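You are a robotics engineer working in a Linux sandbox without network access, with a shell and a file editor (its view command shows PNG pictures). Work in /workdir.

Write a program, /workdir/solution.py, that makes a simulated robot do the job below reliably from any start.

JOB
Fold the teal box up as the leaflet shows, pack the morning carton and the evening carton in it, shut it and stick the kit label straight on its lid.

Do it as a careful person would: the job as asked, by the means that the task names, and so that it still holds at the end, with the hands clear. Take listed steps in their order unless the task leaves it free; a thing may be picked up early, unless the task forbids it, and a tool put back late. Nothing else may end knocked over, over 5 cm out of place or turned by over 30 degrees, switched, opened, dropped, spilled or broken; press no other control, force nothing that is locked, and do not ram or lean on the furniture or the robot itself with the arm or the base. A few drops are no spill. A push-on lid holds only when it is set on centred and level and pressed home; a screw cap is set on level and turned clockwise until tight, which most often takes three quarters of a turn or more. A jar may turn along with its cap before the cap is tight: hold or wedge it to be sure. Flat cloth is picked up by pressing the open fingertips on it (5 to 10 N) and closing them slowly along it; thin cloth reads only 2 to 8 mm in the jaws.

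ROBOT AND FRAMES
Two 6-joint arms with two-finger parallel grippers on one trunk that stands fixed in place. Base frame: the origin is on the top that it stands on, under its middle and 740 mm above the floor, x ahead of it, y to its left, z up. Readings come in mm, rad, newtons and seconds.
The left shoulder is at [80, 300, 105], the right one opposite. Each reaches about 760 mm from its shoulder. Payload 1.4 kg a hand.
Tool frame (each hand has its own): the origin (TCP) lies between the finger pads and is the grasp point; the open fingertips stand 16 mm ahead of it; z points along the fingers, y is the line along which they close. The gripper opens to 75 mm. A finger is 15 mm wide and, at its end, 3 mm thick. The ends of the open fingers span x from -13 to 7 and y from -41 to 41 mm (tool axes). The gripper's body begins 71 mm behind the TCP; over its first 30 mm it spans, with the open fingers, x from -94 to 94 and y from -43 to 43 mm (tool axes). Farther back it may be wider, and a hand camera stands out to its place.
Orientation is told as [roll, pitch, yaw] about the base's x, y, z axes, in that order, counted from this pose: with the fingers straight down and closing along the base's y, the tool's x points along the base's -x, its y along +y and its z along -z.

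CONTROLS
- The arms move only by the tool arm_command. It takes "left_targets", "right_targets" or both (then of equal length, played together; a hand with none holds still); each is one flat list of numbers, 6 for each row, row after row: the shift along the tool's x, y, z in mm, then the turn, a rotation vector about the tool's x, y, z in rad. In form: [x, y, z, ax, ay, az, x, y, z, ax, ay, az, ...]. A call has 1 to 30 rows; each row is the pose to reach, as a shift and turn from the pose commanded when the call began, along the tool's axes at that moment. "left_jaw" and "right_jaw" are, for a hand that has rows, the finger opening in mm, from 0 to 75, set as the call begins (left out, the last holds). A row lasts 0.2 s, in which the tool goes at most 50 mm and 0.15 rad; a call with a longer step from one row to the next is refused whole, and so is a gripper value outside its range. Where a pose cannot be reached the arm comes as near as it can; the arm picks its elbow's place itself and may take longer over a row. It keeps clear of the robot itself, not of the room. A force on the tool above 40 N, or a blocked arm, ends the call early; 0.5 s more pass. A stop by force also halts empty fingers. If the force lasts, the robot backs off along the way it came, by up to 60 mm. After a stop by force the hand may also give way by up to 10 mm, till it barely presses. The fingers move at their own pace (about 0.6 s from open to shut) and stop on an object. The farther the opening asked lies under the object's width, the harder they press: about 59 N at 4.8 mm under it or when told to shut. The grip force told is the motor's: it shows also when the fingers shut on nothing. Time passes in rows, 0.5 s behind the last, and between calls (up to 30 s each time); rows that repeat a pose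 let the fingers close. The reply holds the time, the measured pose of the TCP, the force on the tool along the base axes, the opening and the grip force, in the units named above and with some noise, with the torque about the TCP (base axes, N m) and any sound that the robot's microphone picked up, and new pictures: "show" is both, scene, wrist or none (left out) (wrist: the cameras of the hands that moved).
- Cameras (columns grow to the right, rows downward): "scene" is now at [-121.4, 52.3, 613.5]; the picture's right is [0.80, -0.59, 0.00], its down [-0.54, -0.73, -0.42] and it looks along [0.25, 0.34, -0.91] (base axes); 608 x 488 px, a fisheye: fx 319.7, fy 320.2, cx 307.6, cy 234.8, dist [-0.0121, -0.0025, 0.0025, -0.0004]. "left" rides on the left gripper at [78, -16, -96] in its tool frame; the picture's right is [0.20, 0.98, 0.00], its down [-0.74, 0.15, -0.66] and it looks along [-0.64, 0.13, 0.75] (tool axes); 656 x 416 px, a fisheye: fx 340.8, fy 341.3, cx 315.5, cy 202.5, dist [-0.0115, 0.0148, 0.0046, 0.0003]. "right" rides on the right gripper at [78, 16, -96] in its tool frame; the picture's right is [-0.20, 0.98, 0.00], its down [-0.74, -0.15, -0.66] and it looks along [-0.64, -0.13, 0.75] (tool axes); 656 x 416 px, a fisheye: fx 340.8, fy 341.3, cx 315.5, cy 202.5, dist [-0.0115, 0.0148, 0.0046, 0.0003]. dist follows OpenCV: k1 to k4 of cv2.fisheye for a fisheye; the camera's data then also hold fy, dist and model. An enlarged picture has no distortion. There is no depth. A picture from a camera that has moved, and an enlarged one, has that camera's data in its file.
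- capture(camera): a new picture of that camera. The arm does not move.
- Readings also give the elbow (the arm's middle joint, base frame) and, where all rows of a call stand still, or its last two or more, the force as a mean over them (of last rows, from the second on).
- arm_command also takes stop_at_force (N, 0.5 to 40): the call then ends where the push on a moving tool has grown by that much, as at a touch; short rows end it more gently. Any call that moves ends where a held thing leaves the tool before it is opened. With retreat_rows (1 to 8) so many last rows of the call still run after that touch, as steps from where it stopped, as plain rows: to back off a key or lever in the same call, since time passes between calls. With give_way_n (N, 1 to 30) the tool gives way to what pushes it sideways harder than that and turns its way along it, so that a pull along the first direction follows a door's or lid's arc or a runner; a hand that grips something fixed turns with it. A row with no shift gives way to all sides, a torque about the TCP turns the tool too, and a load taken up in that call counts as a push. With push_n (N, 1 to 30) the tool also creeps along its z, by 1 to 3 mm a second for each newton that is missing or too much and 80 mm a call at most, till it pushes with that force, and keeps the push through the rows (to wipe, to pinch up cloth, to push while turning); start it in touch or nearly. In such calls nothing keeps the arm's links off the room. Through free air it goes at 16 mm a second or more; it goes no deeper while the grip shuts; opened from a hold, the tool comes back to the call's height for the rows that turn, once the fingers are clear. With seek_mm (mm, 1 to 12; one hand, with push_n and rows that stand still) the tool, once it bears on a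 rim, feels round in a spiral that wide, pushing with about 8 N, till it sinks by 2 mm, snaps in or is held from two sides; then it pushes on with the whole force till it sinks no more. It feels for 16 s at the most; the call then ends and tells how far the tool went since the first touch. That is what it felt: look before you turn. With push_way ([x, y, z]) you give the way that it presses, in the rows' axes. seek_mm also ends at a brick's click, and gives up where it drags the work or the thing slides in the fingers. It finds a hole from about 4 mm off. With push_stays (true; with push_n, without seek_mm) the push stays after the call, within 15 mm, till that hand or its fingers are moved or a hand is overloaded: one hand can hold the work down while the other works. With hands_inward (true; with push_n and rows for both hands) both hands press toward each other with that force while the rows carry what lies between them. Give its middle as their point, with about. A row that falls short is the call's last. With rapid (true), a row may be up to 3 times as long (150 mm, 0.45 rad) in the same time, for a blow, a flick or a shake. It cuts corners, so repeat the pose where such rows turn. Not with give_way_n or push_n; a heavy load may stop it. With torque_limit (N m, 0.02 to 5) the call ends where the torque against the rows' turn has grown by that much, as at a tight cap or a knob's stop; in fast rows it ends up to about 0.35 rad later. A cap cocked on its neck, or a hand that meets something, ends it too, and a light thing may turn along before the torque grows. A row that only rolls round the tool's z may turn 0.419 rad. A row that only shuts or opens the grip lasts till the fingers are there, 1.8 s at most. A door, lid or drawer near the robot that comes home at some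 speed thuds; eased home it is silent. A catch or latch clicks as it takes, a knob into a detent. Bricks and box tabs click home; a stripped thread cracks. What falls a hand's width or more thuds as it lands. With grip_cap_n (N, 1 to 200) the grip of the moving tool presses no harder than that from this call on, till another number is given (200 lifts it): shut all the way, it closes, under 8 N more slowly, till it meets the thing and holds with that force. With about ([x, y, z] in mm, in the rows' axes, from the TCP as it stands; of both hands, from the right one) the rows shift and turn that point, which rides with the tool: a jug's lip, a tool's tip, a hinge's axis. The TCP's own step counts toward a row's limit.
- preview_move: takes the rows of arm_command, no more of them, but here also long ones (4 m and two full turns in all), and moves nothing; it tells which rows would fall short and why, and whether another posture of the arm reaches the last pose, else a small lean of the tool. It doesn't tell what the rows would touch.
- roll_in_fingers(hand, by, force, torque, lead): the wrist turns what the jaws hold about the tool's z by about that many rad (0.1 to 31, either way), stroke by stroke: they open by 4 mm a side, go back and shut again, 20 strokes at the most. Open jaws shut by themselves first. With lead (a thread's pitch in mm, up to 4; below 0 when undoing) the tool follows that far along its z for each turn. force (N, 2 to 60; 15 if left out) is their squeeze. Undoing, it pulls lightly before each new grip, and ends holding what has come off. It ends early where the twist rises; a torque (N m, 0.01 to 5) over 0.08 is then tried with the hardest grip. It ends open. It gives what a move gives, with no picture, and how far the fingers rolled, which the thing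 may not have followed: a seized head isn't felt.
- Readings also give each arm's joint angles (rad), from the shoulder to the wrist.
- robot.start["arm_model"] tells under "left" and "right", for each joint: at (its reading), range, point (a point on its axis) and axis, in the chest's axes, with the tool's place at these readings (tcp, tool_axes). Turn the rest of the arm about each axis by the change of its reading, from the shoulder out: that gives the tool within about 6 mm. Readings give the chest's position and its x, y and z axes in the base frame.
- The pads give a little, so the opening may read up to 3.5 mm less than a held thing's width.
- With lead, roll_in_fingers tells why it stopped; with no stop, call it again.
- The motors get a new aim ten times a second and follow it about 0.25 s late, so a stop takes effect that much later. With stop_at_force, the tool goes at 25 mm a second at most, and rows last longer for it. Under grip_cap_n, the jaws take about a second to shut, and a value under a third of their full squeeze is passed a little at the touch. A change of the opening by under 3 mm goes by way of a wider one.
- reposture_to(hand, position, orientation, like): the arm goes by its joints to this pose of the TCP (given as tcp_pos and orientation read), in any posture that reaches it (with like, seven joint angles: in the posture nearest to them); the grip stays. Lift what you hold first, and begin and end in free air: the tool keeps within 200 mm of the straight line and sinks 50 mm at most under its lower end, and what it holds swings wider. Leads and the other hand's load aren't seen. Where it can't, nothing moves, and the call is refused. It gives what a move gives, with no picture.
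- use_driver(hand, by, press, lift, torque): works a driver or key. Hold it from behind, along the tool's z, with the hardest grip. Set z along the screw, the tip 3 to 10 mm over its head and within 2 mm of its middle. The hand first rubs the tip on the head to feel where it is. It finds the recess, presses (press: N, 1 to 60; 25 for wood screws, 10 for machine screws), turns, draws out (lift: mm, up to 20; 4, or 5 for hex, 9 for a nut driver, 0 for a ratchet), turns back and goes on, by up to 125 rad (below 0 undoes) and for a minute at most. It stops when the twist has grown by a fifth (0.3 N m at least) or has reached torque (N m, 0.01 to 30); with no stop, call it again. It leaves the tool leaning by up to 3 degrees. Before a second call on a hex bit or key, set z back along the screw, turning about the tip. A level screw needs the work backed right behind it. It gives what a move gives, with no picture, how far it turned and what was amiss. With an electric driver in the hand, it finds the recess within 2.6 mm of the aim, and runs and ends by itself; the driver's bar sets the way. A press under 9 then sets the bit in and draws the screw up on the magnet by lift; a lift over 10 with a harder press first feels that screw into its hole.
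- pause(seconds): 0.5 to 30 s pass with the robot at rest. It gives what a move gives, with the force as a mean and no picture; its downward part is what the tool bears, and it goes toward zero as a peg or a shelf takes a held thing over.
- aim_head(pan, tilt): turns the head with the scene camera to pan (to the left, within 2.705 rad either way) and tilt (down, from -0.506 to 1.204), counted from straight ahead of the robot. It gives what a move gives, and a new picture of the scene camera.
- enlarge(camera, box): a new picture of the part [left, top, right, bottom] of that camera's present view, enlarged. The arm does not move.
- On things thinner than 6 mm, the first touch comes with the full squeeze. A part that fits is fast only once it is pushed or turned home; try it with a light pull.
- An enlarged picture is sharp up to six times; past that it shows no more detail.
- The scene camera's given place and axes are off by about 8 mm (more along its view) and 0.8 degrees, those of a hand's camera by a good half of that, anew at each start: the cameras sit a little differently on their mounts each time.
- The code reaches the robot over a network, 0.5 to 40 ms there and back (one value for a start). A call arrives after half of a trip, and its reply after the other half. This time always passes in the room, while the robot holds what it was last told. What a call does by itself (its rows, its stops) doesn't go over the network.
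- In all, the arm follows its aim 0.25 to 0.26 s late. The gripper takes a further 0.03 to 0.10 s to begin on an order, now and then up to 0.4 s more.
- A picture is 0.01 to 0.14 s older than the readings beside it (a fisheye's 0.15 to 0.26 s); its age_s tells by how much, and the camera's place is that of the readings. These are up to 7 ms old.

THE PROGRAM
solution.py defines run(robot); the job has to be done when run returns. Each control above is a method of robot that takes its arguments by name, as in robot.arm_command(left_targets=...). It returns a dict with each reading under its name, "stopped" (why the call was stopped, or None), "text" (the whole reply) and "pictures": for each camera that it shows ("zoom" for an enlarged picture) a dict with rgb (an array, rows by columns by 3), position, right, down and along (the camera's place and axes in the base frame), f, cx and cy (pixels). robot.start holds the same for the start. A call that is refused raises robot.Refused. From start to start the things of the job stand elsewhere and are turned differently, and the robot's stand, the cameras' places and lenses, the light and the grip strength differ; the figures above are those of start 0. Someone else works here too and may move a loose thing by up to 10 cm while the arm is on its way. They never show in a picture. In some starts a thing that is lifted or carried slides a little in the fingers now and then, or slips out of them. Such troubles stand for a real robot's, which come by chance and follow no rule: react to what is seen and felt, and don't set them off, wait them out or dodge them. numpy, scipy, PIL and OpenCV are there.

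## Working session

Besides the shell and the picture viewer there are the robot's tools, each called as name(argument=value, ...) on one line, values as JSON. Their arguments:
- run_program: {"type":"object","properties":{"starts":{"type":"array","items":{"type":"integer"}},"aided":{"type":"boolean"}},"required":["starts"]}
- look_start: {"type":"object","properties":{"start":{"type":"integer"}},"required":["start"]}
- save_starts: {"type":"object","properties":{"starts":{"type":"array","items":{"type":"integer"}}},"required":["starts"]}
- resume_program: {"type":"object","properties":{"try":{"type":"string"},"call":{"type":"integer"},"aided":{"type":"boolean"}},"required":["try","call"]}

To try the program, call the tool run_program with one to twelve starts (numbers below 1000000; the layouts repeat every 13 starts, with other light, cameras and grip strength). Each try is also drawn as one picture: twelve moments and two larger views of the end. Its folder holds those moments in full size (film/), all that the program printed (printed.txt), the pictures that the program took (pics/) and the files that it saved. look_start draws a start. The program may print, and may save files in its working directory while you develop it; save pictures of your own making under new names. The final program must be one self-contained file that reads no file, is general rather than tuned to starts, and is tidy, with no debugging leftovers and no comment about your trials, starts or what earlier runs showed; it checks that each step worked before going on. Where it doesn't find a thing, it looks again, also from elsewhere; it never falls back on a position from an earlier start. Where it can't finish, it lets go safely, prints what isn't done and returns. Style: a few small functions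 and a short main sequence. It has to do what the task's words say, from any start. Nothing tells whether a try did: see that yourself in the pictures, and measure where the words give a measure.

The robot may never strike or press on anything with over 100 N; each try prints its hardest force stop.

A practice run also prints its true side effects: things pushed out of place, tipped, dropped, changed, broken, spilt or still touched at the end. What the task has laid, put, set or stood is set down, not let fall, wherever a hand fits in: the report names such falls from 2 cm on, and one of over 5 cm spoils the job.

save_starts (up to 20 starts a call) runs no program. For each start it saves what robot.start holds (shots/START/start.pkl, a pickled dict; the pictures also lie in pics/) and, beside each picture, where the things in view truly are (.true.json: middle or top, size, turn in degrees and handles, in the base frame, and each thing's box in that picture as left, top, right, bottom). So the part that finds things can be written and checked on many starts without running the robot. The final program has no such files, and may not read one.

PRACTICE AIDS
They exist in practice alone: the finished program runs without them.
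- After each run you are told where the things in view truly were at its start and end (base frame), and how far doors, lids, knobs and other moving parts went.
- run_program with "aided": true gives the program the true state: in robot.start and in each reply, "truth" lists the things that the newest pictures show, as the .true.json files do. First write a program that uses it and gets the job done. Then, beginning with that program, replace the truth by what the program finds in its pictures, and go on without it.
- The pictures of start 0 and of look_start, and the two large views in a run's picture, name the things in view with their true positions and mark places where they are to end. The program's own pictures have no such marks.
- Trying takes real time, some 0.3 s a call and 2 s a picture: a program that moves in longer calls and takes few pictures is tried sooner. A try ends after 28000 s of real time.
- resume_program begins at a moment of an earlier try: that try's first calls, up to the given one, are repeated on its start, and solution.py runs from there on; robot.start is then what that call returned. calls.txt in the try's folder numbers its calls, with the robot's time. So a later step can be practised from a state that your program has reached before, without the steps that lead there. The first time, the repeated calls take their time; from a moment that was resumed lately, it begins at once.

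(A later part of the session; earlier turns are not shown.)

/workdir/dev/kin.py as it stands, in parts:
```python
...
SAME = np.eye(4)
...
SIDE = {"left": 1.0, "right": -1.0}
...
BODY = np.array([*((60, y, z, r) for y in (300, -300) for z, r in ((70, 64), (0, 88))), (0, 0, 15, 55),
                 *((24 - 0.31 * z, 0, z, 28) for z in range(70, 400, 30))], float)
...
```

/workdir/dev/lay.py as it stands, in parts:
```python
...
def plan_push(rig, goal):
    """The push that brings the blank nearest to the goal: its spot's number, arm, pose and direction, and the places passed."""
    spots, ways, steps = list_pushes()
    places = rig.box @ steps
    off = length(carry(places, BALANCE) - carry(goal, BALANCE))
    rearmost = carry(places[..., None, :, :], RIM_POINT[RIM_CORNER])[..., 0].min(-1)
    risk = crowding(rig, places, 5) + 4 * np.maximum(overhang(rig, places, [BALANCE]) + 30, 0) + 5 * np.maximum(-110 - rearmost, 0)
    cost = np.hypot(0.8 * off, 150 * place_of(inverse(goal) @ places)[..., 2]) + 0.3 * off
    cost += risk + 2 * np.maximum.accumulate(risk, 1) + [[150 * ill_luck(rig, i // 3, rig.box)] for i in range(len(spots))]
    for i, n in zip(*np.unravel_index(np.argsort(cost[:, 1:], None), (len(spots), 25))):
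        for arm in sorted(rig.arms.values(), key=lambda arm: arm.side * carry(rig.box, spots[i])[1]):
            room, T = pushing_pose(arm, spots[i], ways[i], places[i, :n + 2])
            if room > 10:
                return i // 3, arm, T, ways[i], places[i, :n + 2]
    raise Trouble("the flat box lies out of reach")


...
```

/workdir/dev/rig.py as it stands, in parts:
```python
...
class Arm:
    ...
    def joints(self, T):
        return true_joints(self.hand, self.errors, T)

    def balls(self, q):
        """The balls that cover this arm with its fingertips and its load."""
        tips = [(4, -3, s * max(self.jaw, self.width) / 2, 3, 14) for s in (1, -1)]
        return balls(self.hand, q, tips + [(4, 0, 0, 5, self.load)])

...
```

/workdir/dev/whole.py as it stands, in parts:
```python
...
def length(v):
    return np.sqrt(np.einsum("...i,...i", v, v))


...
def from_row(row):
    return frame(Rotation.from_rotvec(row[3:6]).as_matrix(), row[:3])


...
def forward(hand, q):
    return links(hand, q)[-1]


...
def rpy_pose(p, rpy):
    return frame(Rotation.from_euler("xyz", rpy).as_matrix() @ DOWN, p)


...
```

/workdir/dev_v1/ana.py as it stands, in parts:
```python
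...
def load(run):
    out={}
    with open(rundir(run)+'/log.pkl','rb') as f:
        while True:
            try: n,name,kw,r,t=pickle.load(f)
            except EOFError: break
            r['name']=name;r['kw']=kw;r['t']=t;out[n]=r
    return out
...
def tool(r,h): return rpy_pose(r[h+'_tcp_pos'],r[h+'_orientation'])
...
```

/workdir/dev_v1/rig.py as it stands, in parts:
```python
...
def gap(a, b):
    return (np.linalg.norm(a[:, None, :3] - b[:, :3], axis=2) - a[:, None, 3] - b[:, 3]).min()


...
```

run_program(starts=[5,10,4,1], aided=true)

```text
start 5: the program ran to its end; ended at 208 s after 141 calls; force stops 0; side effects: none; picture: runs/068_start5/film.png
truly, at the start (base frame, mm): teal box middle [173.0, 134.0, 2.0], turned 104.0 degrees; morning carton middle [195.0, -190.0, 9.0], turned 50.0 degrees; teal box inside top [169.0, 133.0, 3.0], turned 104.0 degrees; evening carton middle [31.0, -116.0, 9.0], turned -81.0 degrees; kit label middle [139.0, 497.0, 75.0], turned 99.0 degrees; teal box right front ear middle [223.0, 257.0, 2.0], turned to -0.0 degrees (shut 90.0, open 0.0); teal box front wall middle [251.0, 154.0, 2.0], turned to 0.0 degrees (shut 90.0, open 0.0); teal box right outer wall middle [144.0, 248.0, 2.0], turned to -0.0 degrees (shut 90.0, open 0.0); teal box right wall top middle [136.0, 280.0, 2.0], turned to -0.0 degrees (shut 90.0, open 0.0); teal box right inner wall middle [128.0, 311.0, 2.0], turned to -0.0 degrees (shut 90.0, open 0.0); teal box left front ear middle [276.0, 49.0, 2.0], turned to -0.0 degrees (shut 90.0, open 0.0); teal box left inner wall middle [217.0, -43.0, 2.0], turned to -0.0 degrees (shut 90.0, open 0.0); teal box right back ear middle [69.0, 219.0, 2.0], turned to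 0.0 degrees (shut 90.0, open 0.0); teal box left outer wall middle [201.0, 19.0, 2.0], turned to -0.0 degrees (shut 90.0, open 0.0); teal box left wall top middle [209.0, -12.0, 2.0], turned to -0.0 degrees (shut 90.0, open 0.0); label feeder middle [99.0, 490.0, 38.0], turned 99.0 degrees
truly, at the end (base frame, mm): teal box middle [161.0, 121.0, 2.0], turned -91.0 degrees; morning carton middle [195.0, -190.0, 9.0], turned 50.0 degrees; teal box inside top [165.0, 121.0, 4.0], turned -91.0 degrees; evening carton middle [31.0, -116.0, 9.0], turned -81.0 degrees; kit label middle [139.0, 497.0, 75.0], turned 99.0 degrees; teal box left lid wing middle [323.0, 217.0, 1.0], turned to 0.0 degrees (shut 90.0, open 0.0); teal box left inner wall middle [163.0, 304.0, 2.0], turned to -0.2 degrees (shut 90.0, open 0.0); teal box left back ear middle [242.0, 227.0, 3.0], turned to 0.0 degrees (shut 90.0, open 0.0); teal box left wall top middle [163.0, 272.0, 2.0], turned to -0.0 degrees (shut 90.0, open 0.0); label feeder middle [99.0, 490.0, 38.0], turned 99.0 degrees; teal box left outer wall middle [162.0, 239.0, 2.0], turned to -0.1 degrees (shut 90.0, open 0.0); teal box lid middle [321.0, 119.0, 2.0], turned to -1.0 degrees (shut 90.0, open 0.0); teal box back wall middle [242.0, 120.0, 3.0], turned to -0.5 degrees (shut 90.0, open 0.0); teal box left front ear middle [83.0, 229.0, 2.0], turned to 0.1 degrees (shut 90.0, open 0.0); teal box tuck flap middle [397.0, 118.0, -1.0], turned to -1.5 degrees (shut 90.0, open 0.0); teal box front wall middle [80.0, 122.0, 2.0], turned to 0.1 degrees (shut 90.0, open 0.0)
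truly, parts that move: teal box right front ear turns from 90 (shut) to 0 (open) degrees: -0 at the start, -0 to 0.1 on the way, 0.1 at the end; teal box front wall turns from 90 (shut) to 0 (open) degrees: 0 at the start, 0 to 0.1 on the way, 0.1 at the end; teal box right outer wall turns from 90 (shut) to 0 (open) degrees: -0 at the start, -0.5 to 0.1 on the way, -0.2 at the end; teal box right wall top turns from 90 (shut) to 0 (open) degrees: -0 at the start, -0 to -0 on the way, 0 at the end; teal box right inner wall turns from 90 (shut) to 0 (open) degrees: -0 at the start, -0 to -0 on the way, 0 at the end; teal box left front ear turns from 90 (shut) to 0 (open) degrees: -0 at the start, -0 to 0.1 on the way, 0.1 at the end; teal box left inner wall turns from 90 (shut) to 0 (open) degrees: -0 at the start, -1.7 to -0 on the way, -0.2 at the end; teal box right back ear turns from 90 (shut) to 0 (open) degrees: 0 at the start, 0 to 0.1 on the way, 0.1 at the end

start 10: the program ran to its end; ended at 646 s after 300 calls; force stops 0; side effects: tk box is still touched; tk box right side is still touched; tk box right inner is still touched; tk box left front ear is still touched; tk box left back ear is still touched; picture: runs/068_start10/film.png
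truly, at the start (base frame, mm): teal box middle [262.0, -20.0, 2.0], turned 93.0 degrees; morning carton middle [205.0, -449.0, 9.0], turned 78.0 degrees; teal box inside top [258.0, -20.0, 3.0], turned 93.0 degrees; evening carton middle [261.0, -321.0, 9.0], turned 141.0 degrees; kit label middle [266.0, 375.0, 75.0], turned 127.0 degrees; label feeder middle [234.0, 351.0, 38.0], turned 127.0 degrees; teal box left inner wall middle [273.0, -202.0, 2.0], turned to -0.0 degrees (shut 90.0, open 0.0); teal box left wall top middle [271.0, -170.0, 2.0], turned to -0.0 degrees (shut 90.0, open 0.0); teal box left front ear middle [348.0, -122.0, 2.0], turned to -0.0 degrees (shut 90.0, open 0.0); teal box right inner wall middle [251.0, 163.0, 2.0], turned to -0.0 degrees (shut 90.0, open 0.0); teal box left outer wall middle [269.0, -138.0, 2.0], turned to -0.0 degrees (shut 90.0, open 0.0); teal box right front ear middle [335.0, 92.0, 2.0], turned to -0.0 degrees (shut 90.0, open 0.0); teal box right wall top middle [253.0, 131.0, 2.0], turned to -0.0 degrees (shut 90.0, open 0.0); teal box right outer wall middle [255.0, 98.0, 2.0], turned to -0.0 degrees (shut 90.0, open 0.0); teal box left back ear middle [189.0, -132.0, 2.0], turned to 0.0 degrees (shut 90.0, open 0.0); teal box front wall middle [342.0, -15.0, 2.0], turned to 0.0 degrees (shut 90.0, open 0.0)
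truly, at the end (base frame, mm): teal box middle [291.0, 23.0, 2.0], turned -94.0 degrees; morning carton middle [205.0, -449.0, 9.0], turned 78.0 degrees; teal box inside top [295.0, 22.0, 3.0], turned -94.0 degrees; evening carton middle [261.0, -321.0, 9.0], turned 141.0 degrees; kit label middle [266.0, 375.0, 75.0], turned 127.0 degrees; teal box right front ear middle [257.0, -60.0, 29.0], turned to 89.5 degrees (shut 90.0, open 0.0); teal box right outer wall middle [285.0, -66.0, 31.0], turned to 89.8 degrees (shut 90.0, open 0.0); teal box right inner wall middle [285.0, -59.0, 34.0], turned to 104.6 degrees (shut 90.0, open 0.0); teal box left back ear middle [331.0, 110.0, 32.0], turned to 77.7 degrees (shut 90.0, open 0.0); teal box left front ear middle [269.0, 114.0, 29.0], turned to 78.4 degrees (shut 90.0, open 0.0); teal box right wall top middle [285.0, -62.0, 61.0], turned to 75.5 degrees (shut 90.0, open 0.0); teal box right back ear middle [318.0, -65.0, 32.0], turned to 89.5 degrees (shut 90.0, open 0.0); teal box left outer wall middle [300.0, 140.0, 2.0], turned to 0.9 degrees (shut 90.0, open 0.0); teal box left wall top middle [302.0, 173.0, 3.0], turned to -0.0 degrees (shut 90.0, open 0.0); teal box left lid wing middle [364.0, 116.0, 110.0], turned to 1.1 degrees (shut 90.0, open 0.0); teal box front wall middle [240.0, 26.0, 31.0], turned to 91.3 degrees (shut 90.0, open 0.0)
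truly, parts that move: teal box left inner wall turns from 90 (shut) to 0 (open) degrees: -0 at the start, -3.9 to 0.1 on the way, -0 at the end; teal box left wall top turns from 90 (shut) to 0 (open) degrees: -0 at the start, -5.3 to -0 on the way, -0 at the end; teal box left front ear turns from 90 (shut) to 0 (open) degrees: -0 at the start, -0 to 149.4 on the way, 78.4 at the end; teal box right inner wall turns from 90 (shut) to 0 (open) degrees: -0 at the start, -0 to 104.6 on the way, 104.6 at the end; teal box left outer wall turns from 90 (shut) to 0 (open) degrees: -0 at the start, -4.4 to 1.6 on the way, 0.9 at the end; teal box right front ear turns from 90 (shut) to 0 (open) degrees: -0 at the start, -0 to 148.8 on the way, 89.5 at the end; teal box right wall top turns from 90 (shut) to 0 (open) degrees: -0 at the start, -0 to 82.7 on the way, 75.5 at the end; teal box right outer wall turns from 90 (shut) to 0 (open) degrees: -0 at the start, -0 to 90.4 on the way, 89.8 at the end

start 4: the program ran to its end; ended at 327 s after 160 calls; force stops 0; side effects: none; picture: runs/068_start4/film.png
truly, at the start (base frame, mm): teal box middle [133.0, -89.0, 2.0], turned -75.0 degrees; morning carton middle [34.0, 162.0, 9.0], turned -162.0 degrees; teal box inside top [137.0, -88.0, 3.0], turned -75.0 degrees; evening carton middle [225.0, 220.0, 9.0], turned -73.0 degrees; kit label middle [243.0, -424.0, 75.0], turned -94.0 degrees; label feeder middle [283.0, -427.0, 38.0], turned -94.0 degrees; teal box right lid wing middle [314.0, -143.0, 2.0], turned to 0.0 degrees (shut 90.0, open 0.0); teal box right back ear middle [238.0, -173.0, 2.0], turned to 0.0 degrees (shut 90.0, open 0.0); teal box right inner wall middle [180.0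, -266.0, 2.0], turned to -0.0 degrees (shut 90.0, open 0.0); teal box right wall top middle [172.0, -235.0, 2.0], turned to -0.0 degrees (shut 90.0, open 0.0); teal box right outer wall middle [163.0, -203.0, 2.0], turned to -0.0 degrees (shut 90.0, open 0.0); teal box tuck flap middle [362.0, -29.0, 2.0], turned to -0.0 degrees (shut 90.0, open 0.0); teal box lid middle [288.0, -48.0, 2.0], turned to -0.0 degrees (shut 90.0, open 0.0); teal box left lid wing middle [264.0, 47.0, 2.0], turned to 0.0 degrees (shut 90.0, open 0.0); box leaflet middle [503.0, -2.0, 133.0], turned -87.0 degrees; teal box back wall middle [212.0, -68.0, 2.0], turned to -0.0 degrees (shut 90.0, open 0.0)
truly, at the end (base frame, mm): teal box middle [158.0, -59.0, 2.0], turned -40.0 degrees; morning carton middle [34.0, 162.0, 9.0], turned -162.0 degrees; teal box inside top [161.0, -56.0, 3.0], turned -40.0 degrees; evening carton middle [225.0, 220.0, 9.0], turned -73.0 degrees; kit label middle [243.0, -424.0, 75.0], turned -94.0 degrees; teal box front wall middle [106.0, -121.0, 2.0], turned to 0.2 degrees (shut 90.0, open 0.0); teal box right front ear middle [189.0, -189.0, 2.0], turned to 0.0 degrees (shut 90.0, open 0.0); teal box right outer wall middle [248.0, -136.0, 2.0], turned to 0.2 degrees (shut 90.0, open 0.0); teal box left front ear middle [25.0, -51.0, 2.0], turned to -0.0 degrees (shut 90.0, open 0.0); teal box back wall middle [208.0, 0.0, 16.0], turned to 29.6 degrees (shut 90.0, open 0.0); teal box right wall top middle [273.0, -157.0, 2.0], turned to -0.1 degrees (shut 90.0, open 0.0); teal box right back ear middle [289.0, -71.0, 15.0], turned to 0.0 degrees (shut 90.0, open 0.0); teal box left outer wall middle [68.0, 17.0, 2.0], turned to 0.0 degrees (shut 90.0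, open 0.0); teal box right inner wall middle [297.0, -177.0, 2.0], turned to 0.0 degrees (shut 90.0, open 0.0); teal box left wall top middle [43.0, 38.0, 2.0], turned to -0.0 degrees (shut 90.0, open 0.0); teal box left back ear middle [125.0, 68.0, 15.0], turned to 0.0 degrees (shut 90.0, open 0.0)
truly, parts that move: teal box right lid wing turns from 90 (shut) to 0 (open) degrees: 0 at the start, 0 to 5.5 on the way, 0.9 at the end; teal box right back ear turns from 90 (shut) to 0 (open) degrees: 0 at the start, 0 to 0.1 on the way, 0 at the end; teal box right inner wall turns from 90 (shut) to 0 (open) degrees: -0 at the start, -0 to -0 on the way, 0 at the end; teal box right wall top turns from 90 (shut) to 0 (open) degrees: -0 at the start, -0.1 to -0 on the way, -0.1 at the end; teal box right outer wall turns from 90 (shut) to 0 (open) degrees: -0 at the start, -0 to 0.2 on the way, 0.2 at the end; teal box tuck flap turns from 90 (shut) to 0 (open) degrees: -0 at the start, -5.4 to -0 on the way, -1.4 at the end; teal box lid turns from 90 (shut) to 0 (open) degrees: -0 at the start, -1.4 to 12 on the way, -0.4 at the end; teal box left lid wing turns from 90 (shut) to 0 (open) degrees: 0 at the start, 0 to 7.6 on the way, 1 at the end

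start 1: the program ran to its end; ended at 184 s after 114 calls; force stops 0; side effects: none; picture: runs/068_start1/film.png
truly, at the start (base frame, mm): teal box middle [199.0, -129.0, 2.0], turned 125.0 degrees; morning carton middle [187.0, -470.0, 9.0], turned 18.0 degrees; teal box inside top [196.0, -131.0, 3.0], turned 125.0 degrees; evening carton middle [65.0, -475.0, 9.0], turned 57.0 degrees; kit label middle [228.0, 170.0, 75.0], turned 94.0 degrees; teal box left inner wall middle [304.0, -279.0, 2.0], turned to -0.0 degrees (shut 90.0, open 0.0); teal box left wall top middle [285.0, -253.0, 2.0], turned to -0.0 degrees (shut 90.0, open 0.0); teal box left front ear middle [326.0, -171.0, 2.0], turned to -0.0 degrees (shut 90.0, open 0.0); teal box left outer wall middle [267.0, -226.0, 2.0], turned to -0.0 degrees (shut 90.0, open 0.0); teal box left back ear middle [195.0, -262.0, 2.0], turned to 0.0 degrees (shut 90.0, open 0.0); label feeder middle [188.0, 167.0, 38.0], turned 94.0 degrees; teal box front wall middle [266.0, -83.0, 2.0], turned to 0.0 degrees (shut 90.0, open 0.0); teal box left lid wing middle [124.0, -301.0, 2.0], turned to 0.0 degrees (shut 90.0, open 0.0); teal box back wall middle [133.0, -175.0, 2.0], turned to -0.0 degrees (shut 90.0, open 0.0); teal box lid middle [68.0, -220.0, 2.0], turned to -0.0 degrees (shut 90.0, open 0.0); teal box right front ear middle [203.0, 5.0, 2.0], turned to -0.0 degrees (shut 90.0, open 0.0)
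truly, at the end (base frame, mm): teal box middle [219.0, -75.0, 2.0], turned -140.0 degrees; morning carton middle [187.0, -470.0, 9.0], turned 18.0 degrees; teal box inside top [222.0, -78.0, 3.0], turned -140.0 degrees; evening carton middle [65.0, -475.0, 9.0], turned 57.0 degrees; kit label middle [228.0, 170.0, 75.0], turned 94.0 degrees; teal box tuck flap middle [372.0, -256.0, 2.0], turned to 0.0 degrees (shut 90.0, open 0.0); teal box right lid wing middle [248.0, -262.0, 2.0], turned to 0.1 degrees (shut 90.0, open 0.0); teal box lid middle [323.0, -198.0, 2.0], turned to 0.0 degrees (shut 90.0, open 0.0); label feeder middle [188.0, 167.0, 38.0], turned 94.0 degrees; teal box right back ear middle [188.0, -206.0, 2.0], turned to 0.1 degrees (shut 90.0, open 0.0); teal box back wall middle [271.0, -137.0, 2.0], turned to -0.0 degrees (shut 90.0, open 0.0); teal box left lid wing middle [398.0, -134.0, 2.0], turned to 0.0 degrees (shut 90.0, open 0.0); teal box right outer wall middle [129.0, -152.0, 2.0], turned to -0.0 degrees (shut 90.0, open 0.0); teal box right wall top middle [104.0, -173.0, 2.0], turned to -0.0 degrees (shut 90.0, open 0.0); teal box right inner wall middle [79.0, -194.0, 2.0], turned to 0.0 degrees (shut 90.0, open 0.0); teal box left back ear middle [352.0, -67.0, 2.0], turned to 0.0 degrees (shut 90.0, open 0.0)
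truly, parts that move: teal box left inner wall turns from 90 (shut) to 0 (open) degrees: -0 at the start, -1.3 to -0 on the way, -1.2 at the end; teal box left wall top turns from 90 (shut) to 0 (open) degrees: -0 at the start, -1.3 to -0 on the way, -1.3 at the end; teal box left front ear turns from 90 (shut) to 0 (open) degrees: -0 at the start, -0 to -0 on the way, 0 at the end; teal box left outer wall turns from 90 (shut) to 0 (open) degrees: -0 at the start, -1.8 to -0 on the way, -1.2 at the end; teal box left back ear turns from 90 (shut) to 0 (open) degrees: 0 at the start, 0 to 0 on the way, 0 at the end; teal box front wall turns from 90 (shut) to 0 (open) degrees: 0 at the start, 0 to 0 on the way, 0 at the end; teal box left lid wing turns from 90 (shut) to 0 (open) degrees: 0 at the start, 0 to 0 on the way, 0 at the end; teal box back wall turns from 90 (shut) to 0 (open) degrees: -0 at the start, -0.2 to 0.5 on the way, -0 at the end
```

```bash
cd /workdir/dev; cat > sum.sh <<'E'
#!/bin/sh
# sum.sh RUN: one line per step
for d in /workdir/runs/$1_*; do echo "-- $(basename $d)"; awk '/>>/{printf "%s %s%s ",$3,substr($4,1,1),$5} /better/{printf "->%s%s ",substr($3,1,1),$4} / pushed /{printf "p "} /located/{l=$0; sub(/.*\) /,"",l); sub(/ +$/,"",l)} /^===/{if(l!="")printf "%s ",l; l=""; printf "@%s; ",$3} /TROUBLE|^G |Error|END|poor|tight|letting/{printf "\n%s\n",substr($0,1,170)} END{print ""}' $d/out.txt | grep -v '^$'; done
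E
sh sum.sh 068
```

```text
-- 068_start1
@95; p p 
TROUBLE a pose was out of reach ['lay_out', 'push_blank', 'move']
TROUBLE The truth value of an array with more than one element is ambiguous. Use a.any() or a.all() ['lay_out', 'best_place', '<lambda>', '<lambda>', 'merit', 'ill_luck',
TROUBLE The truth value of an array with more than one element is ambiguous. Use a.any() or a.all() ['lay_out', 'best_place', '<lambda>', '<lambda>', 'merit', 'ill_luck',
-- 068_start10
@86; p p p p @110; lift_lid l15 B12/11 @123; bend_back l15 B42/43 @139; bend_front l15 B38/39 F55/55 @150; raise_back l15 B79/79 F55/55 @166; @167; fold_front_ear l15 B76/75 F91/91 lFE88/87 @184; fold_back_ear l15 B69/68 F91/90 lBE86/86 @194; @195; fold_front_ear r9 B70/69 F91/90 rFE90/87 @214; fold_back_ear r15 
TROUBLE the right hand is blocked ['fold_ears', 'fold_back_ear', 'fold_ear', 'fold_flap', 'move']
fold_back_ear r9 
TROUBLE the right hand is blocked ['fold_ears', 'fold_back_ear', 'fold_ear', 'fold_flap', 'move']
fold_back_ear r5 ->r14 B67/67 F90/89 rBE88/87 @255; raise_side r-45 ->r13 B68/68 F91/90 rO48/47 @268; close_first_side r11 
TROUBLE the right tab did not click into its slot ['close_first_side', 'seat_tab']
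-- 068_start4
@86; p p @97; lift_lid r15 
TROUBLE the finger slipped off the card's edge ['lift_lid']
p @113; lift_lid l10 
TROUBLE the finger slipped off the card's edge ['lift_lid']
B-0 B1/1 F1/0 @124; lift_lid r4 B9/9 @137; bend_back l8 B39/38  <146:the right forearm leant on something, up to 4 N> @153; bend_front r10 
TROUBLE the right hand's grasp missed ['bend_front', 'pinch']
-- 068_start5
@100; 
G right {} (np.float64(1.66), "the arm would meet the robot's body")
G right {5: 0.6} (np.float64(1.42), "the arm would meet the robot's body")
G right {2: 1.3, 3: 0.9} None
G right {1: 0.1, 2: 1.9, 3: 0.9} (np.float64(1.58), "the arm would meet the robot's body")
G left {} None
G left {5: -1.7} (np.float64(1.1), "the arm would meet the robot's body")
G left {5: 0} (np.float64(1.14), "the arm would meet the robot's body")
G left {5: 1.06} None
G left {4: 1.6} None
G left {3: 1.2} None
p p p p 
TROUBLE a pose was out of reach ['lay_out', 'push_blank', 'travel']
TROUBLE The truth value of an array with more than one element is ambiguous. Use a.any() or a.all() ['lay_out', 'best_place', '<lambda>', '<lambda>', 'merit', 'ill_luck',
TROUBLE The truth value of an array with more than one element is ambiguous. Use a.any() or a.all() ['lay_out', 'best_place', '<lambda>', '<lambda>', 'merit', 'ill_luck',
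```

```bash
cd /workdir/dev; sed -i 's|return i // 3, arm, T|return int(i) // 3, arm, T|' lay.py; cat > meet.py <<'E'
from ana import *
from rig import *
np.set_printoptions(precision=2,suppress=True,linewidth=200)
for r in sys.argv[1:]:
    L=load(r);T={}
    for n in sorted(L):
        k=L[n]['kw']
        if L[n]['name']=='reposture_to': T[k['hand']]=rpy_pose(k['position'],k['orientation'])
        for h in SIDE:
            if h+'_targets' in k and L[n]['name']=='arm_command':
                P=[T.get(h,SAME)@from_row(x) for x in np.reshape(k[h+'_targets'],(-1,6))];T[h]=P[-1]
                if t:=L[n].get(h+' hand out of reach, approached as far as the arm can'):
                    q=joints(h,tool(L[n],h));b=balls(h,q);D=length(b[:14,None,:3]-BODY[:,:3])-b[:14,None,3]-BODY[:,3];D[10:,:4]=99
                    print(r,n,h,len(P),t[:110],q,tool(L[n],h)[:3,3].round(),'up',gap(b[:10],b[14:19]).round(),'body',D.min().round(),*np.unravel_index(D.argmin(),D.shape),'cam-fore',gap(b[4:5],b[10:14]).round(),'cam',b[4,:3].round())
E
python3 meet.py 68_5 68_1 66_5 66_7; python3 - <<'E'
from rig import *
np.set_printoptions(precision=0,suppress=True,linewidth=200)
for h,q in (('right',[1.64,.49,1.5,.69,1.59,-.55]),('right',[1.40,.49,1.5,.69,1.59,.6]),('right',[1.82,.49,1.3,.9,1.59,-.55]),('right',[1.56,.1,1.9,.9,1.59,-.55]),('left',[1.12,-.12,2.26,1.37,1.36,0]),('left',[1.1,-.12,2.26,1.37,1.36,-1.7])):
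    b=balls(h,np.array(q));print(h,'tcp',forward(h,np.array(q))[:3,3],'cam',b[4,:3],'crank',b[6:8,:3].mean(0),'root',b[1,:3],gap(b[:10],BODY).round())
E
cd ../runs; grep -E 'bite|lifted' 068_start4/out.txt 068_start10/out.txt | cut -d: -f2- | cut -c1-130; grep -A6 '>> bend_front' 068_start4/out.txt | cut -c1-170; grep -A5 '>> fold_back_ear right' 068_start10/out.txt | head -6| cut -c1-200;  grep -A14 '>> close_first' 068_start10/out.txt | cut -c1-200
```

```text
68_5 135 right 27 row 26 (row 26: the arm would meet the robot's body; short by 10.0 mm and 0.035 rad) [ 1.57  0.34  1.79  0.4   1.45 -1.09] [ 78. 171.  62.] up 197.0 body 51.0 0 0 cam-fore 163.0 cam [156.  74. 114.]
68_1 108 right 18 row 18 (row 18: the arm would meet the robot's body; short by 5.0 mm and 0.017 rad) [0.88 0.03 2.51 0.99 1.04 0.25] [  50. -166.   20.] up 25.0 body 22.0 9 3 cam-fore 108.0 cam [  50. -203.  151.]
66_5 119 right 25 row 25 (row 25: the arm would meet the robot's body; short by 32.0 mm and 0.087 rad) [ 1.66  0.47  1.5   0.7   1.59 -0.55] [ 43. 163.  67.] up 213.0 body 39.0 12 12 cam-fore 139.0 cam [ 82.  48. 129.]
66_7 110 left 30 row 28 (row 28: the arm would meet the robot's body; short by 6.0 mm and 0.052 rad) [ 1.4  -0.13  2.24  1.37  1.37 -1.03] [ 86. 177.  69.] up 43.0 body 56.0 0 0 cam-fore 128.0 cam [163. 212. 174.]
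right tcp [ 54. 166.  62.] cam [ 90.  51. 123.] crank [ 11. 190. 156.] root [ 31. 124. 227.] 46.0
right tcp [118. 164.  61.] cam [ 41.  76. 130.] crank [164. 180. 157.] root [132. 119. 227.] 49.0
right tcp [-30. 159. 111.] cam [ 26.  53. 174.] crank [-77. 175. 206.] root [-46. 115. 277.] 29.0
right tcp [90. 15. 78.] cam [117. -87. 164.] crank [ 48.  61. 165.] root [ 63.  12. 248.] 20.0
left tcp [ 73. 194.  81.] cam [ 63. 231. 211.] crank [129. 113. 120.] root [147. 120. 217.] 44.0
left tcp [132. 175.  54.] cam [237. 198. 137.] crank [ 90. 128. 140.] root [151. 121. 217.] 61.0
[101] bite r:(93.3 199.4 2.5) e(-1.7 2.9 2.5) F(-1.3 -4.8 -1.1) w45.1  box[139,-65,2]-54/0 
[102] lifted r:(92.4 136.2 79.1) e(-2.6 -25.5 -15.1) F(-0.2 0.2 -0.6) w44.8  box[139,-65,2]-55/0 
[117] bite l:(97.5 197.3 1.3) e(2.5 0.8 1.3) F(-3.8 -4.8 -4.7) w44.8  box[154,-58,2]-45/0 
[118] lifted l:(86.7 146.1 90.4) e(-8.3 -15.7 -3.8) F(0.6 -0.3 2.3) w44.8  box[154,-58,2]-45/0 
[128] bite r:(92.7 200.1 2.4) e(-2.3 3.6 2.4) F(-1.1 -5.2 -0.7) w45.6  box[154,-58,2]-45/0 
[129] lifted r:(92.5 164.9 93.9) e(-2.5 3.2 -0.3) F(-0.1 -3.1 -0.6) w45.6  box[154,-58,2]-45/0 B32 lid12 rW6
[114] bite l:(98.0 194.7 -3.1) e(3.0 -1.8 -3.1) F(-2.0 -4.9 -1.0) w45.9  box[228,6,2]-94/0 
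[115] lifted l:(98.2 161.6 91.1) e(3.2 -0.1 -3.1) F(-0.8 -3.0 -0.4) w45.8  box[228,6,2]-94/0 B32 lW7 lid12
[153] >> bend_front right 10  
[155] tipped r:(35.6 133.4 25.3) e(0.4 -1.2 0.4) F(-0.2 0.2 -0.8) w0.0  box[152,-61,11]-42/11 B24
TROUBLE the right hand's grasp missed ['bend_front', 'pinch']
[158] then l:(173.3 451.6 208.9) e(-0.9 1.6 0.2) F(0.0 -0.0 0.2) w0.0 r:(24.6 -58.1 84.8) e(-0.8 -1.1 -3.6) F(1.0 -0.8 2.5) w0.1  box[158,-59,2]-40/0 B30
[214] >> fold_back_ear right 15  
TROUBLE the right hand is blocked ['fold_ears', 'fold_back_ear', 'fold_ear', 'fold_flap', 'move']
[216] then l:(57.2 -49.5 38.7) e(-3.4 1.5 3.8) F(0.2 -0.3 -8.3) w2.5 r:(126.3 86.0 21.1) e(11.4 6.2 -4.5) F(-9.6 3.3 -7.9) w0.0  box[238,6,2]-94/0 F90 lBE86 lFE87 rBE-10 rFE87
[221] located q0.92 B(244.4 5.1 -97.2) err(0.3 0.2 -0.7) B69/69 F57/57 rO1/0 rT-0/0 rI-0/-0 rFE88/87 rBE2/-0 
[221] >> fold_back_ear right 9  
[222] located q0.92 B(244.4 5.0 -97.2) err(0.3 0.2 -0.8) B69/69 F57/57 
[268] >> close_first_side right 11  
[271] located q0.93 B(294.5 16.6 -95.7) err(0.3 0.2 -0.2) B68/69 F58/57 
[276] gripped r:(58.6 -52.1 37.0) e(-3.4 -1.1 5.0) F(0.1 0.1 -9.0) w2.4  box[291,24,2]-94/0 B69 F91 lBE86 lFE81 rBE87 rFE87 rO46
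[277] located q0.98 B(291.7 19.8 -95.6) err(1.2 -0.6 -1.1) B69/69 F92/91 
[281] wedged l:(58.5 12.2 45.5) e(0.8 7.2 6.8) F(1.5 -1.9 -11.8) w0.1  box[291,23,2]-94/0 B82 F91 lBE80 lFE79 rBE87 rFE87 rO46
[285] located q0.81 B(292.1 19.3 -95.3) err(0.6 -0.2 -0.8) B81/82 F61/92 
[291] rolled r:(68.3 -9.9 52.6) e(1.1 -1.9 5.3) F(-2.7 1.4 -3.6) w46.1  box[291,23,2]-94/0 F92 lBE79 lFE79 rI32 rT74
[294] stroked r:(85.2 -5.2 11.4) e(0.2 -4.2 1.8) F(-0.1 2.3 -5.9) w9.3  box[291,23,2]-94/0 B82 lBE79 lFE79 rI104 rT76
[296] stroked r:(85.3 -9.1 8.0) e(0.3 -8.1 -1.6) F(0.3 2.5 -4.5) w9.2  box[291,23,2]-94/0 F91 lBE78 lFE79 rI104 rT77
[298] stroked r:(85.6 -9.2 6.2) e(0.6 -8.2 -3.4) F(0.3 2.4 -3.9) w9.7  box[291,23,2]-94/0 F91 lBE78 lFE78 rI105 rT76
TROUBLE the right tab did not click into its slot ['close_first_side', 'seat_tab']
[298] then l:(59.3 12.4 45.0) e(1.2 7.5 6.3) F(0.9 -1.7 -12.0) w0.1 r:(85.6 -9.2 6.2) e(0.6 -8.2 -3.4) F(0.3 2.4 -3.9) w9.7  box[291,23,2]-94/0 F91 lBE78 lFE78 rI105 rT76
```

```bash
cd /workdir/runs
for r in 034 035 045 048; do echo $r; grep -v '^===' ${r}_start10/out.txt | cut -c1-190 | tail -7; done | cut -c1-175
```

```text
034
[246] held r:(79.7 -11.8 54.4) e(12.5 -3.8 2.0) F(-5.0 2.4 -5.2) w46.6 l:(58.1 13.6 44.2) e(0.4 8.6 5.5) F(0.9 -2.1 -12.3) w0.1  box[268,-4,2]-86/0 lBE85 lFE84 rBE87 rFE90 rO7
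[247] 32 r:(91.6 -8.0 54.4) e(0.2 0.0 25.8) F(-3.1 5.8 -15.0) w46.6  box[268,-4,2]-86/0 F91 lBE85 lFE84 rBE90 rFE90 rI2 rO90
[248] 36 r:(91.9 -6.5 54.9) e(0.1 1.5 34.3) F(-3.5 8.0 -20.8) w36.1  box[268,-4,2]-86/0 F91 lBE85 lFE84 rBE90 rFE90 rO90 rT3
[249] 26 r:(91.3 -6.2 53.5) e(-0.9 1.8 38.9) F(-4.0 9.5 -24.0) w26.7  box[268,-4,2]-86/0 lBE85 lFE84 rBE90 rFE90 rO90 rT3
[250] 17 r:(91.5 -5.8 53.0) e(-0.7 2.2 40.4) F(-4.1 10.0 -25.1) w17.7  box[268,-3,2]-86/0 lBE85 lFE84 rBE90 rFE90 rO90 rT3
[251] shut r:(90.0 -5.9 52.8) e(3.8 2.1 40.7) F(-3.9 9.6 -24.3) w2.9  box[268,-3,2]-86/0 lBE85 lFE84 rBE90 rFE90 rO90 rT4
[252] opened r:(102.9 -6.2 46.1) e(16.7 1.8 34.1) F(-4.1 7.5 -20.9) w31.2  box[269,-3,2]-86/0 lBE85 lFE84 rBE86 rFE88 rI14 rO66 rT17
035
[246] held r:(67.4 -9.8 51.2) e(0.2 -1.8 -1.2) F(-1.3 0.4 0.2) w46.3 l:(58.0 13.5 44.2) e(0.3 8.5 5.4) F(1.4 -2.3 -11.9) w0.0  box[268,-4,2]-86/0 F91 lBE85 lFE84 rBE90 rFE90 r
[247] 32 r:(90.9 -5.0 38.3) e(-0.5 3.0 9.7) F(-1.5 1.0 -3.8) w46.3  box[268,-4,2]-86/0 F91 lBE84 lFE84 rBE90 rFE90 rI31 rO90 rT97
[248] 36 r:(92.0 -3.5 32.1) e(0.2 4.5 11.5) F(-1.2 1.4 -6.3) w35.7  box[268,-4,2]-86/0 F91 lBE84 lFE84 rBE90 rFE90 rI47 rO90 rT97
[249] 26 r:(92.6 -2.4 26.3) e(0.4 5.6 11.7) F(-1.4 1.6 -7.0) w26.7  box[268,-4,1]-86/0 F91 lBE84 lFE84 rBE90 rFE90 rI62 rO90 rT97
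[250] 17 r:(89.6 -2.9 26.4) e(-2.6 5.1 13.8) F(-1.1 1.9 -6.7) w17.7  box[269,-4,1]-86/0 F90 lBE85 lFE84 rBE92 rFE94 rI93 rO90 rT76
[251] shut r:(85.4 -1.9 25.5) e(-0.9 6.1 13.4) F(-0.8 1.4 -6.0) w11.9  box[269,-4,1]-86/0 B85 lBE85 lFE84 rBE91 rFE92 rI108 rO90 rT69
[252] opened r:(81.1 -2.8 22.5) e(-5.2 5.2 10.4) F(0.0 0.8 -4.1) w29.6  box[269,-4,2]-86/0 F91 lBE85 lFE84 rBE89 rFE89 rI87 rO88 rT75
045
[253] open g0.0 89.5 84.8 94.5 r:(85.8 -5.3 6.8) e(0.8 -4.2 -2.8) F(0.3 0.2 1.1) w30.2  box[268,-4,2]-86/0 B85 lBE84 lFE84 rBE89 rFE89 rI94 rO90 rT85
[257] 2 g23.3 89.8 85.0 94.3 r:(78.8 -6.9 63.5) e(-1.7 -1.9 0.5) F(-0.9 0.6 -3.6) w0.1  box[268,-4,2]-86/0 lBE84 lFE84 rBE90 rFE90 rI94 rO90 rT85
[258] 6 g23.5 89.6 87.7 91.6 r:(78.8 -6.5 64.1) e(-1.7 -1.5 2.1) F(-0.4 0.5 -6.9) w0.1  box[268,-4,2]-86/0 lBE84 lFE84 rBE89 rFE90 rI92 rO90 rT88
[259] 10 g22.8 89.5 91.1 88.2 r:(78.8 -6.7 64.8) e(-1.7 -1.7 2.8) F(-0.8 0.7 -10.8) w0.1  box[268,-4,2]-86/0 lBE84 lFE84 rBE89 rFE89 rI88 rO90 rT91
[260] 15 g23.4 89.5 95.1 84.2 r:(78.4 -8.2 63.7) e(-2.1 -3.2 1.7) F(0.8 0.0 -15.2) w0.1  box[268,-4,2]-86/0 lBE84 lFE84 rBE89 rFE89 rI84 rO90 rT95
[261] 20 g23.4 89.5 95.2 84.0 r:(78.4 -10.1 61.8) e(-2.1 -5.1 -0.2) F(3.2 -0.9 -18.6) w0.1  box[268,-4,2]-86/0 lBE84 lFE84 rBE89 rFE89 rI84 rO90 rT95
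[262] off g23.9 89.5 95.0 84.2 r:(64.4 -5.2 86.4) e(-1.0 -2.0 3.4) F(-0.2 0.8 0.4) w0.1  box[268,-4,2]-86/0 lBE84 lFE84 rBE89 rFE89 rI84 rO90 rT95
048
[288] 18 g0.2 90.4 92.3 9.3 l:(67.9 -9.4 50.2) e(0.7 -1.4 2.8) F(-2.1 1.1 -2.0) w46.1  box[263,-56,1]-102/0 F85 lBE91 lFE90 lI9 lO90 lT92 rBE89 rFE89 rI86 rO90 rT95
[291] 36 g0.7 90.2 95.0 52.4 l:(71.6 -7.1 20.2) e(-0.8 0.9 -1.4) F(-0.2 -0.3 -2.3) w38.9  box[263,-57,1]-102/0 F85 lBE90 lFE90 lI52 lO90 lT95 rBE89 rFE89 rI86 rO90 rT95
FAILED Trouble('stopped in row 14 (left hand): the held thing left the tool; the commanded pose is now the measured one') ['roll2:29', 'roll:23', 'move:124', 'play:215']
[292] then l:(86.2 -9.2 14.9) e(0.0 0.0 0.0) F(-0.0 0.0 0.0) w19.0 r:(85.6 12.6 24.2) e(0.0 0.0 0.0) F(0.0 0.0 0.0) w8.9  box[264,-56,2]-102/0 F85 lBE89 lFE89 lI97 lO90 lT82 r
```

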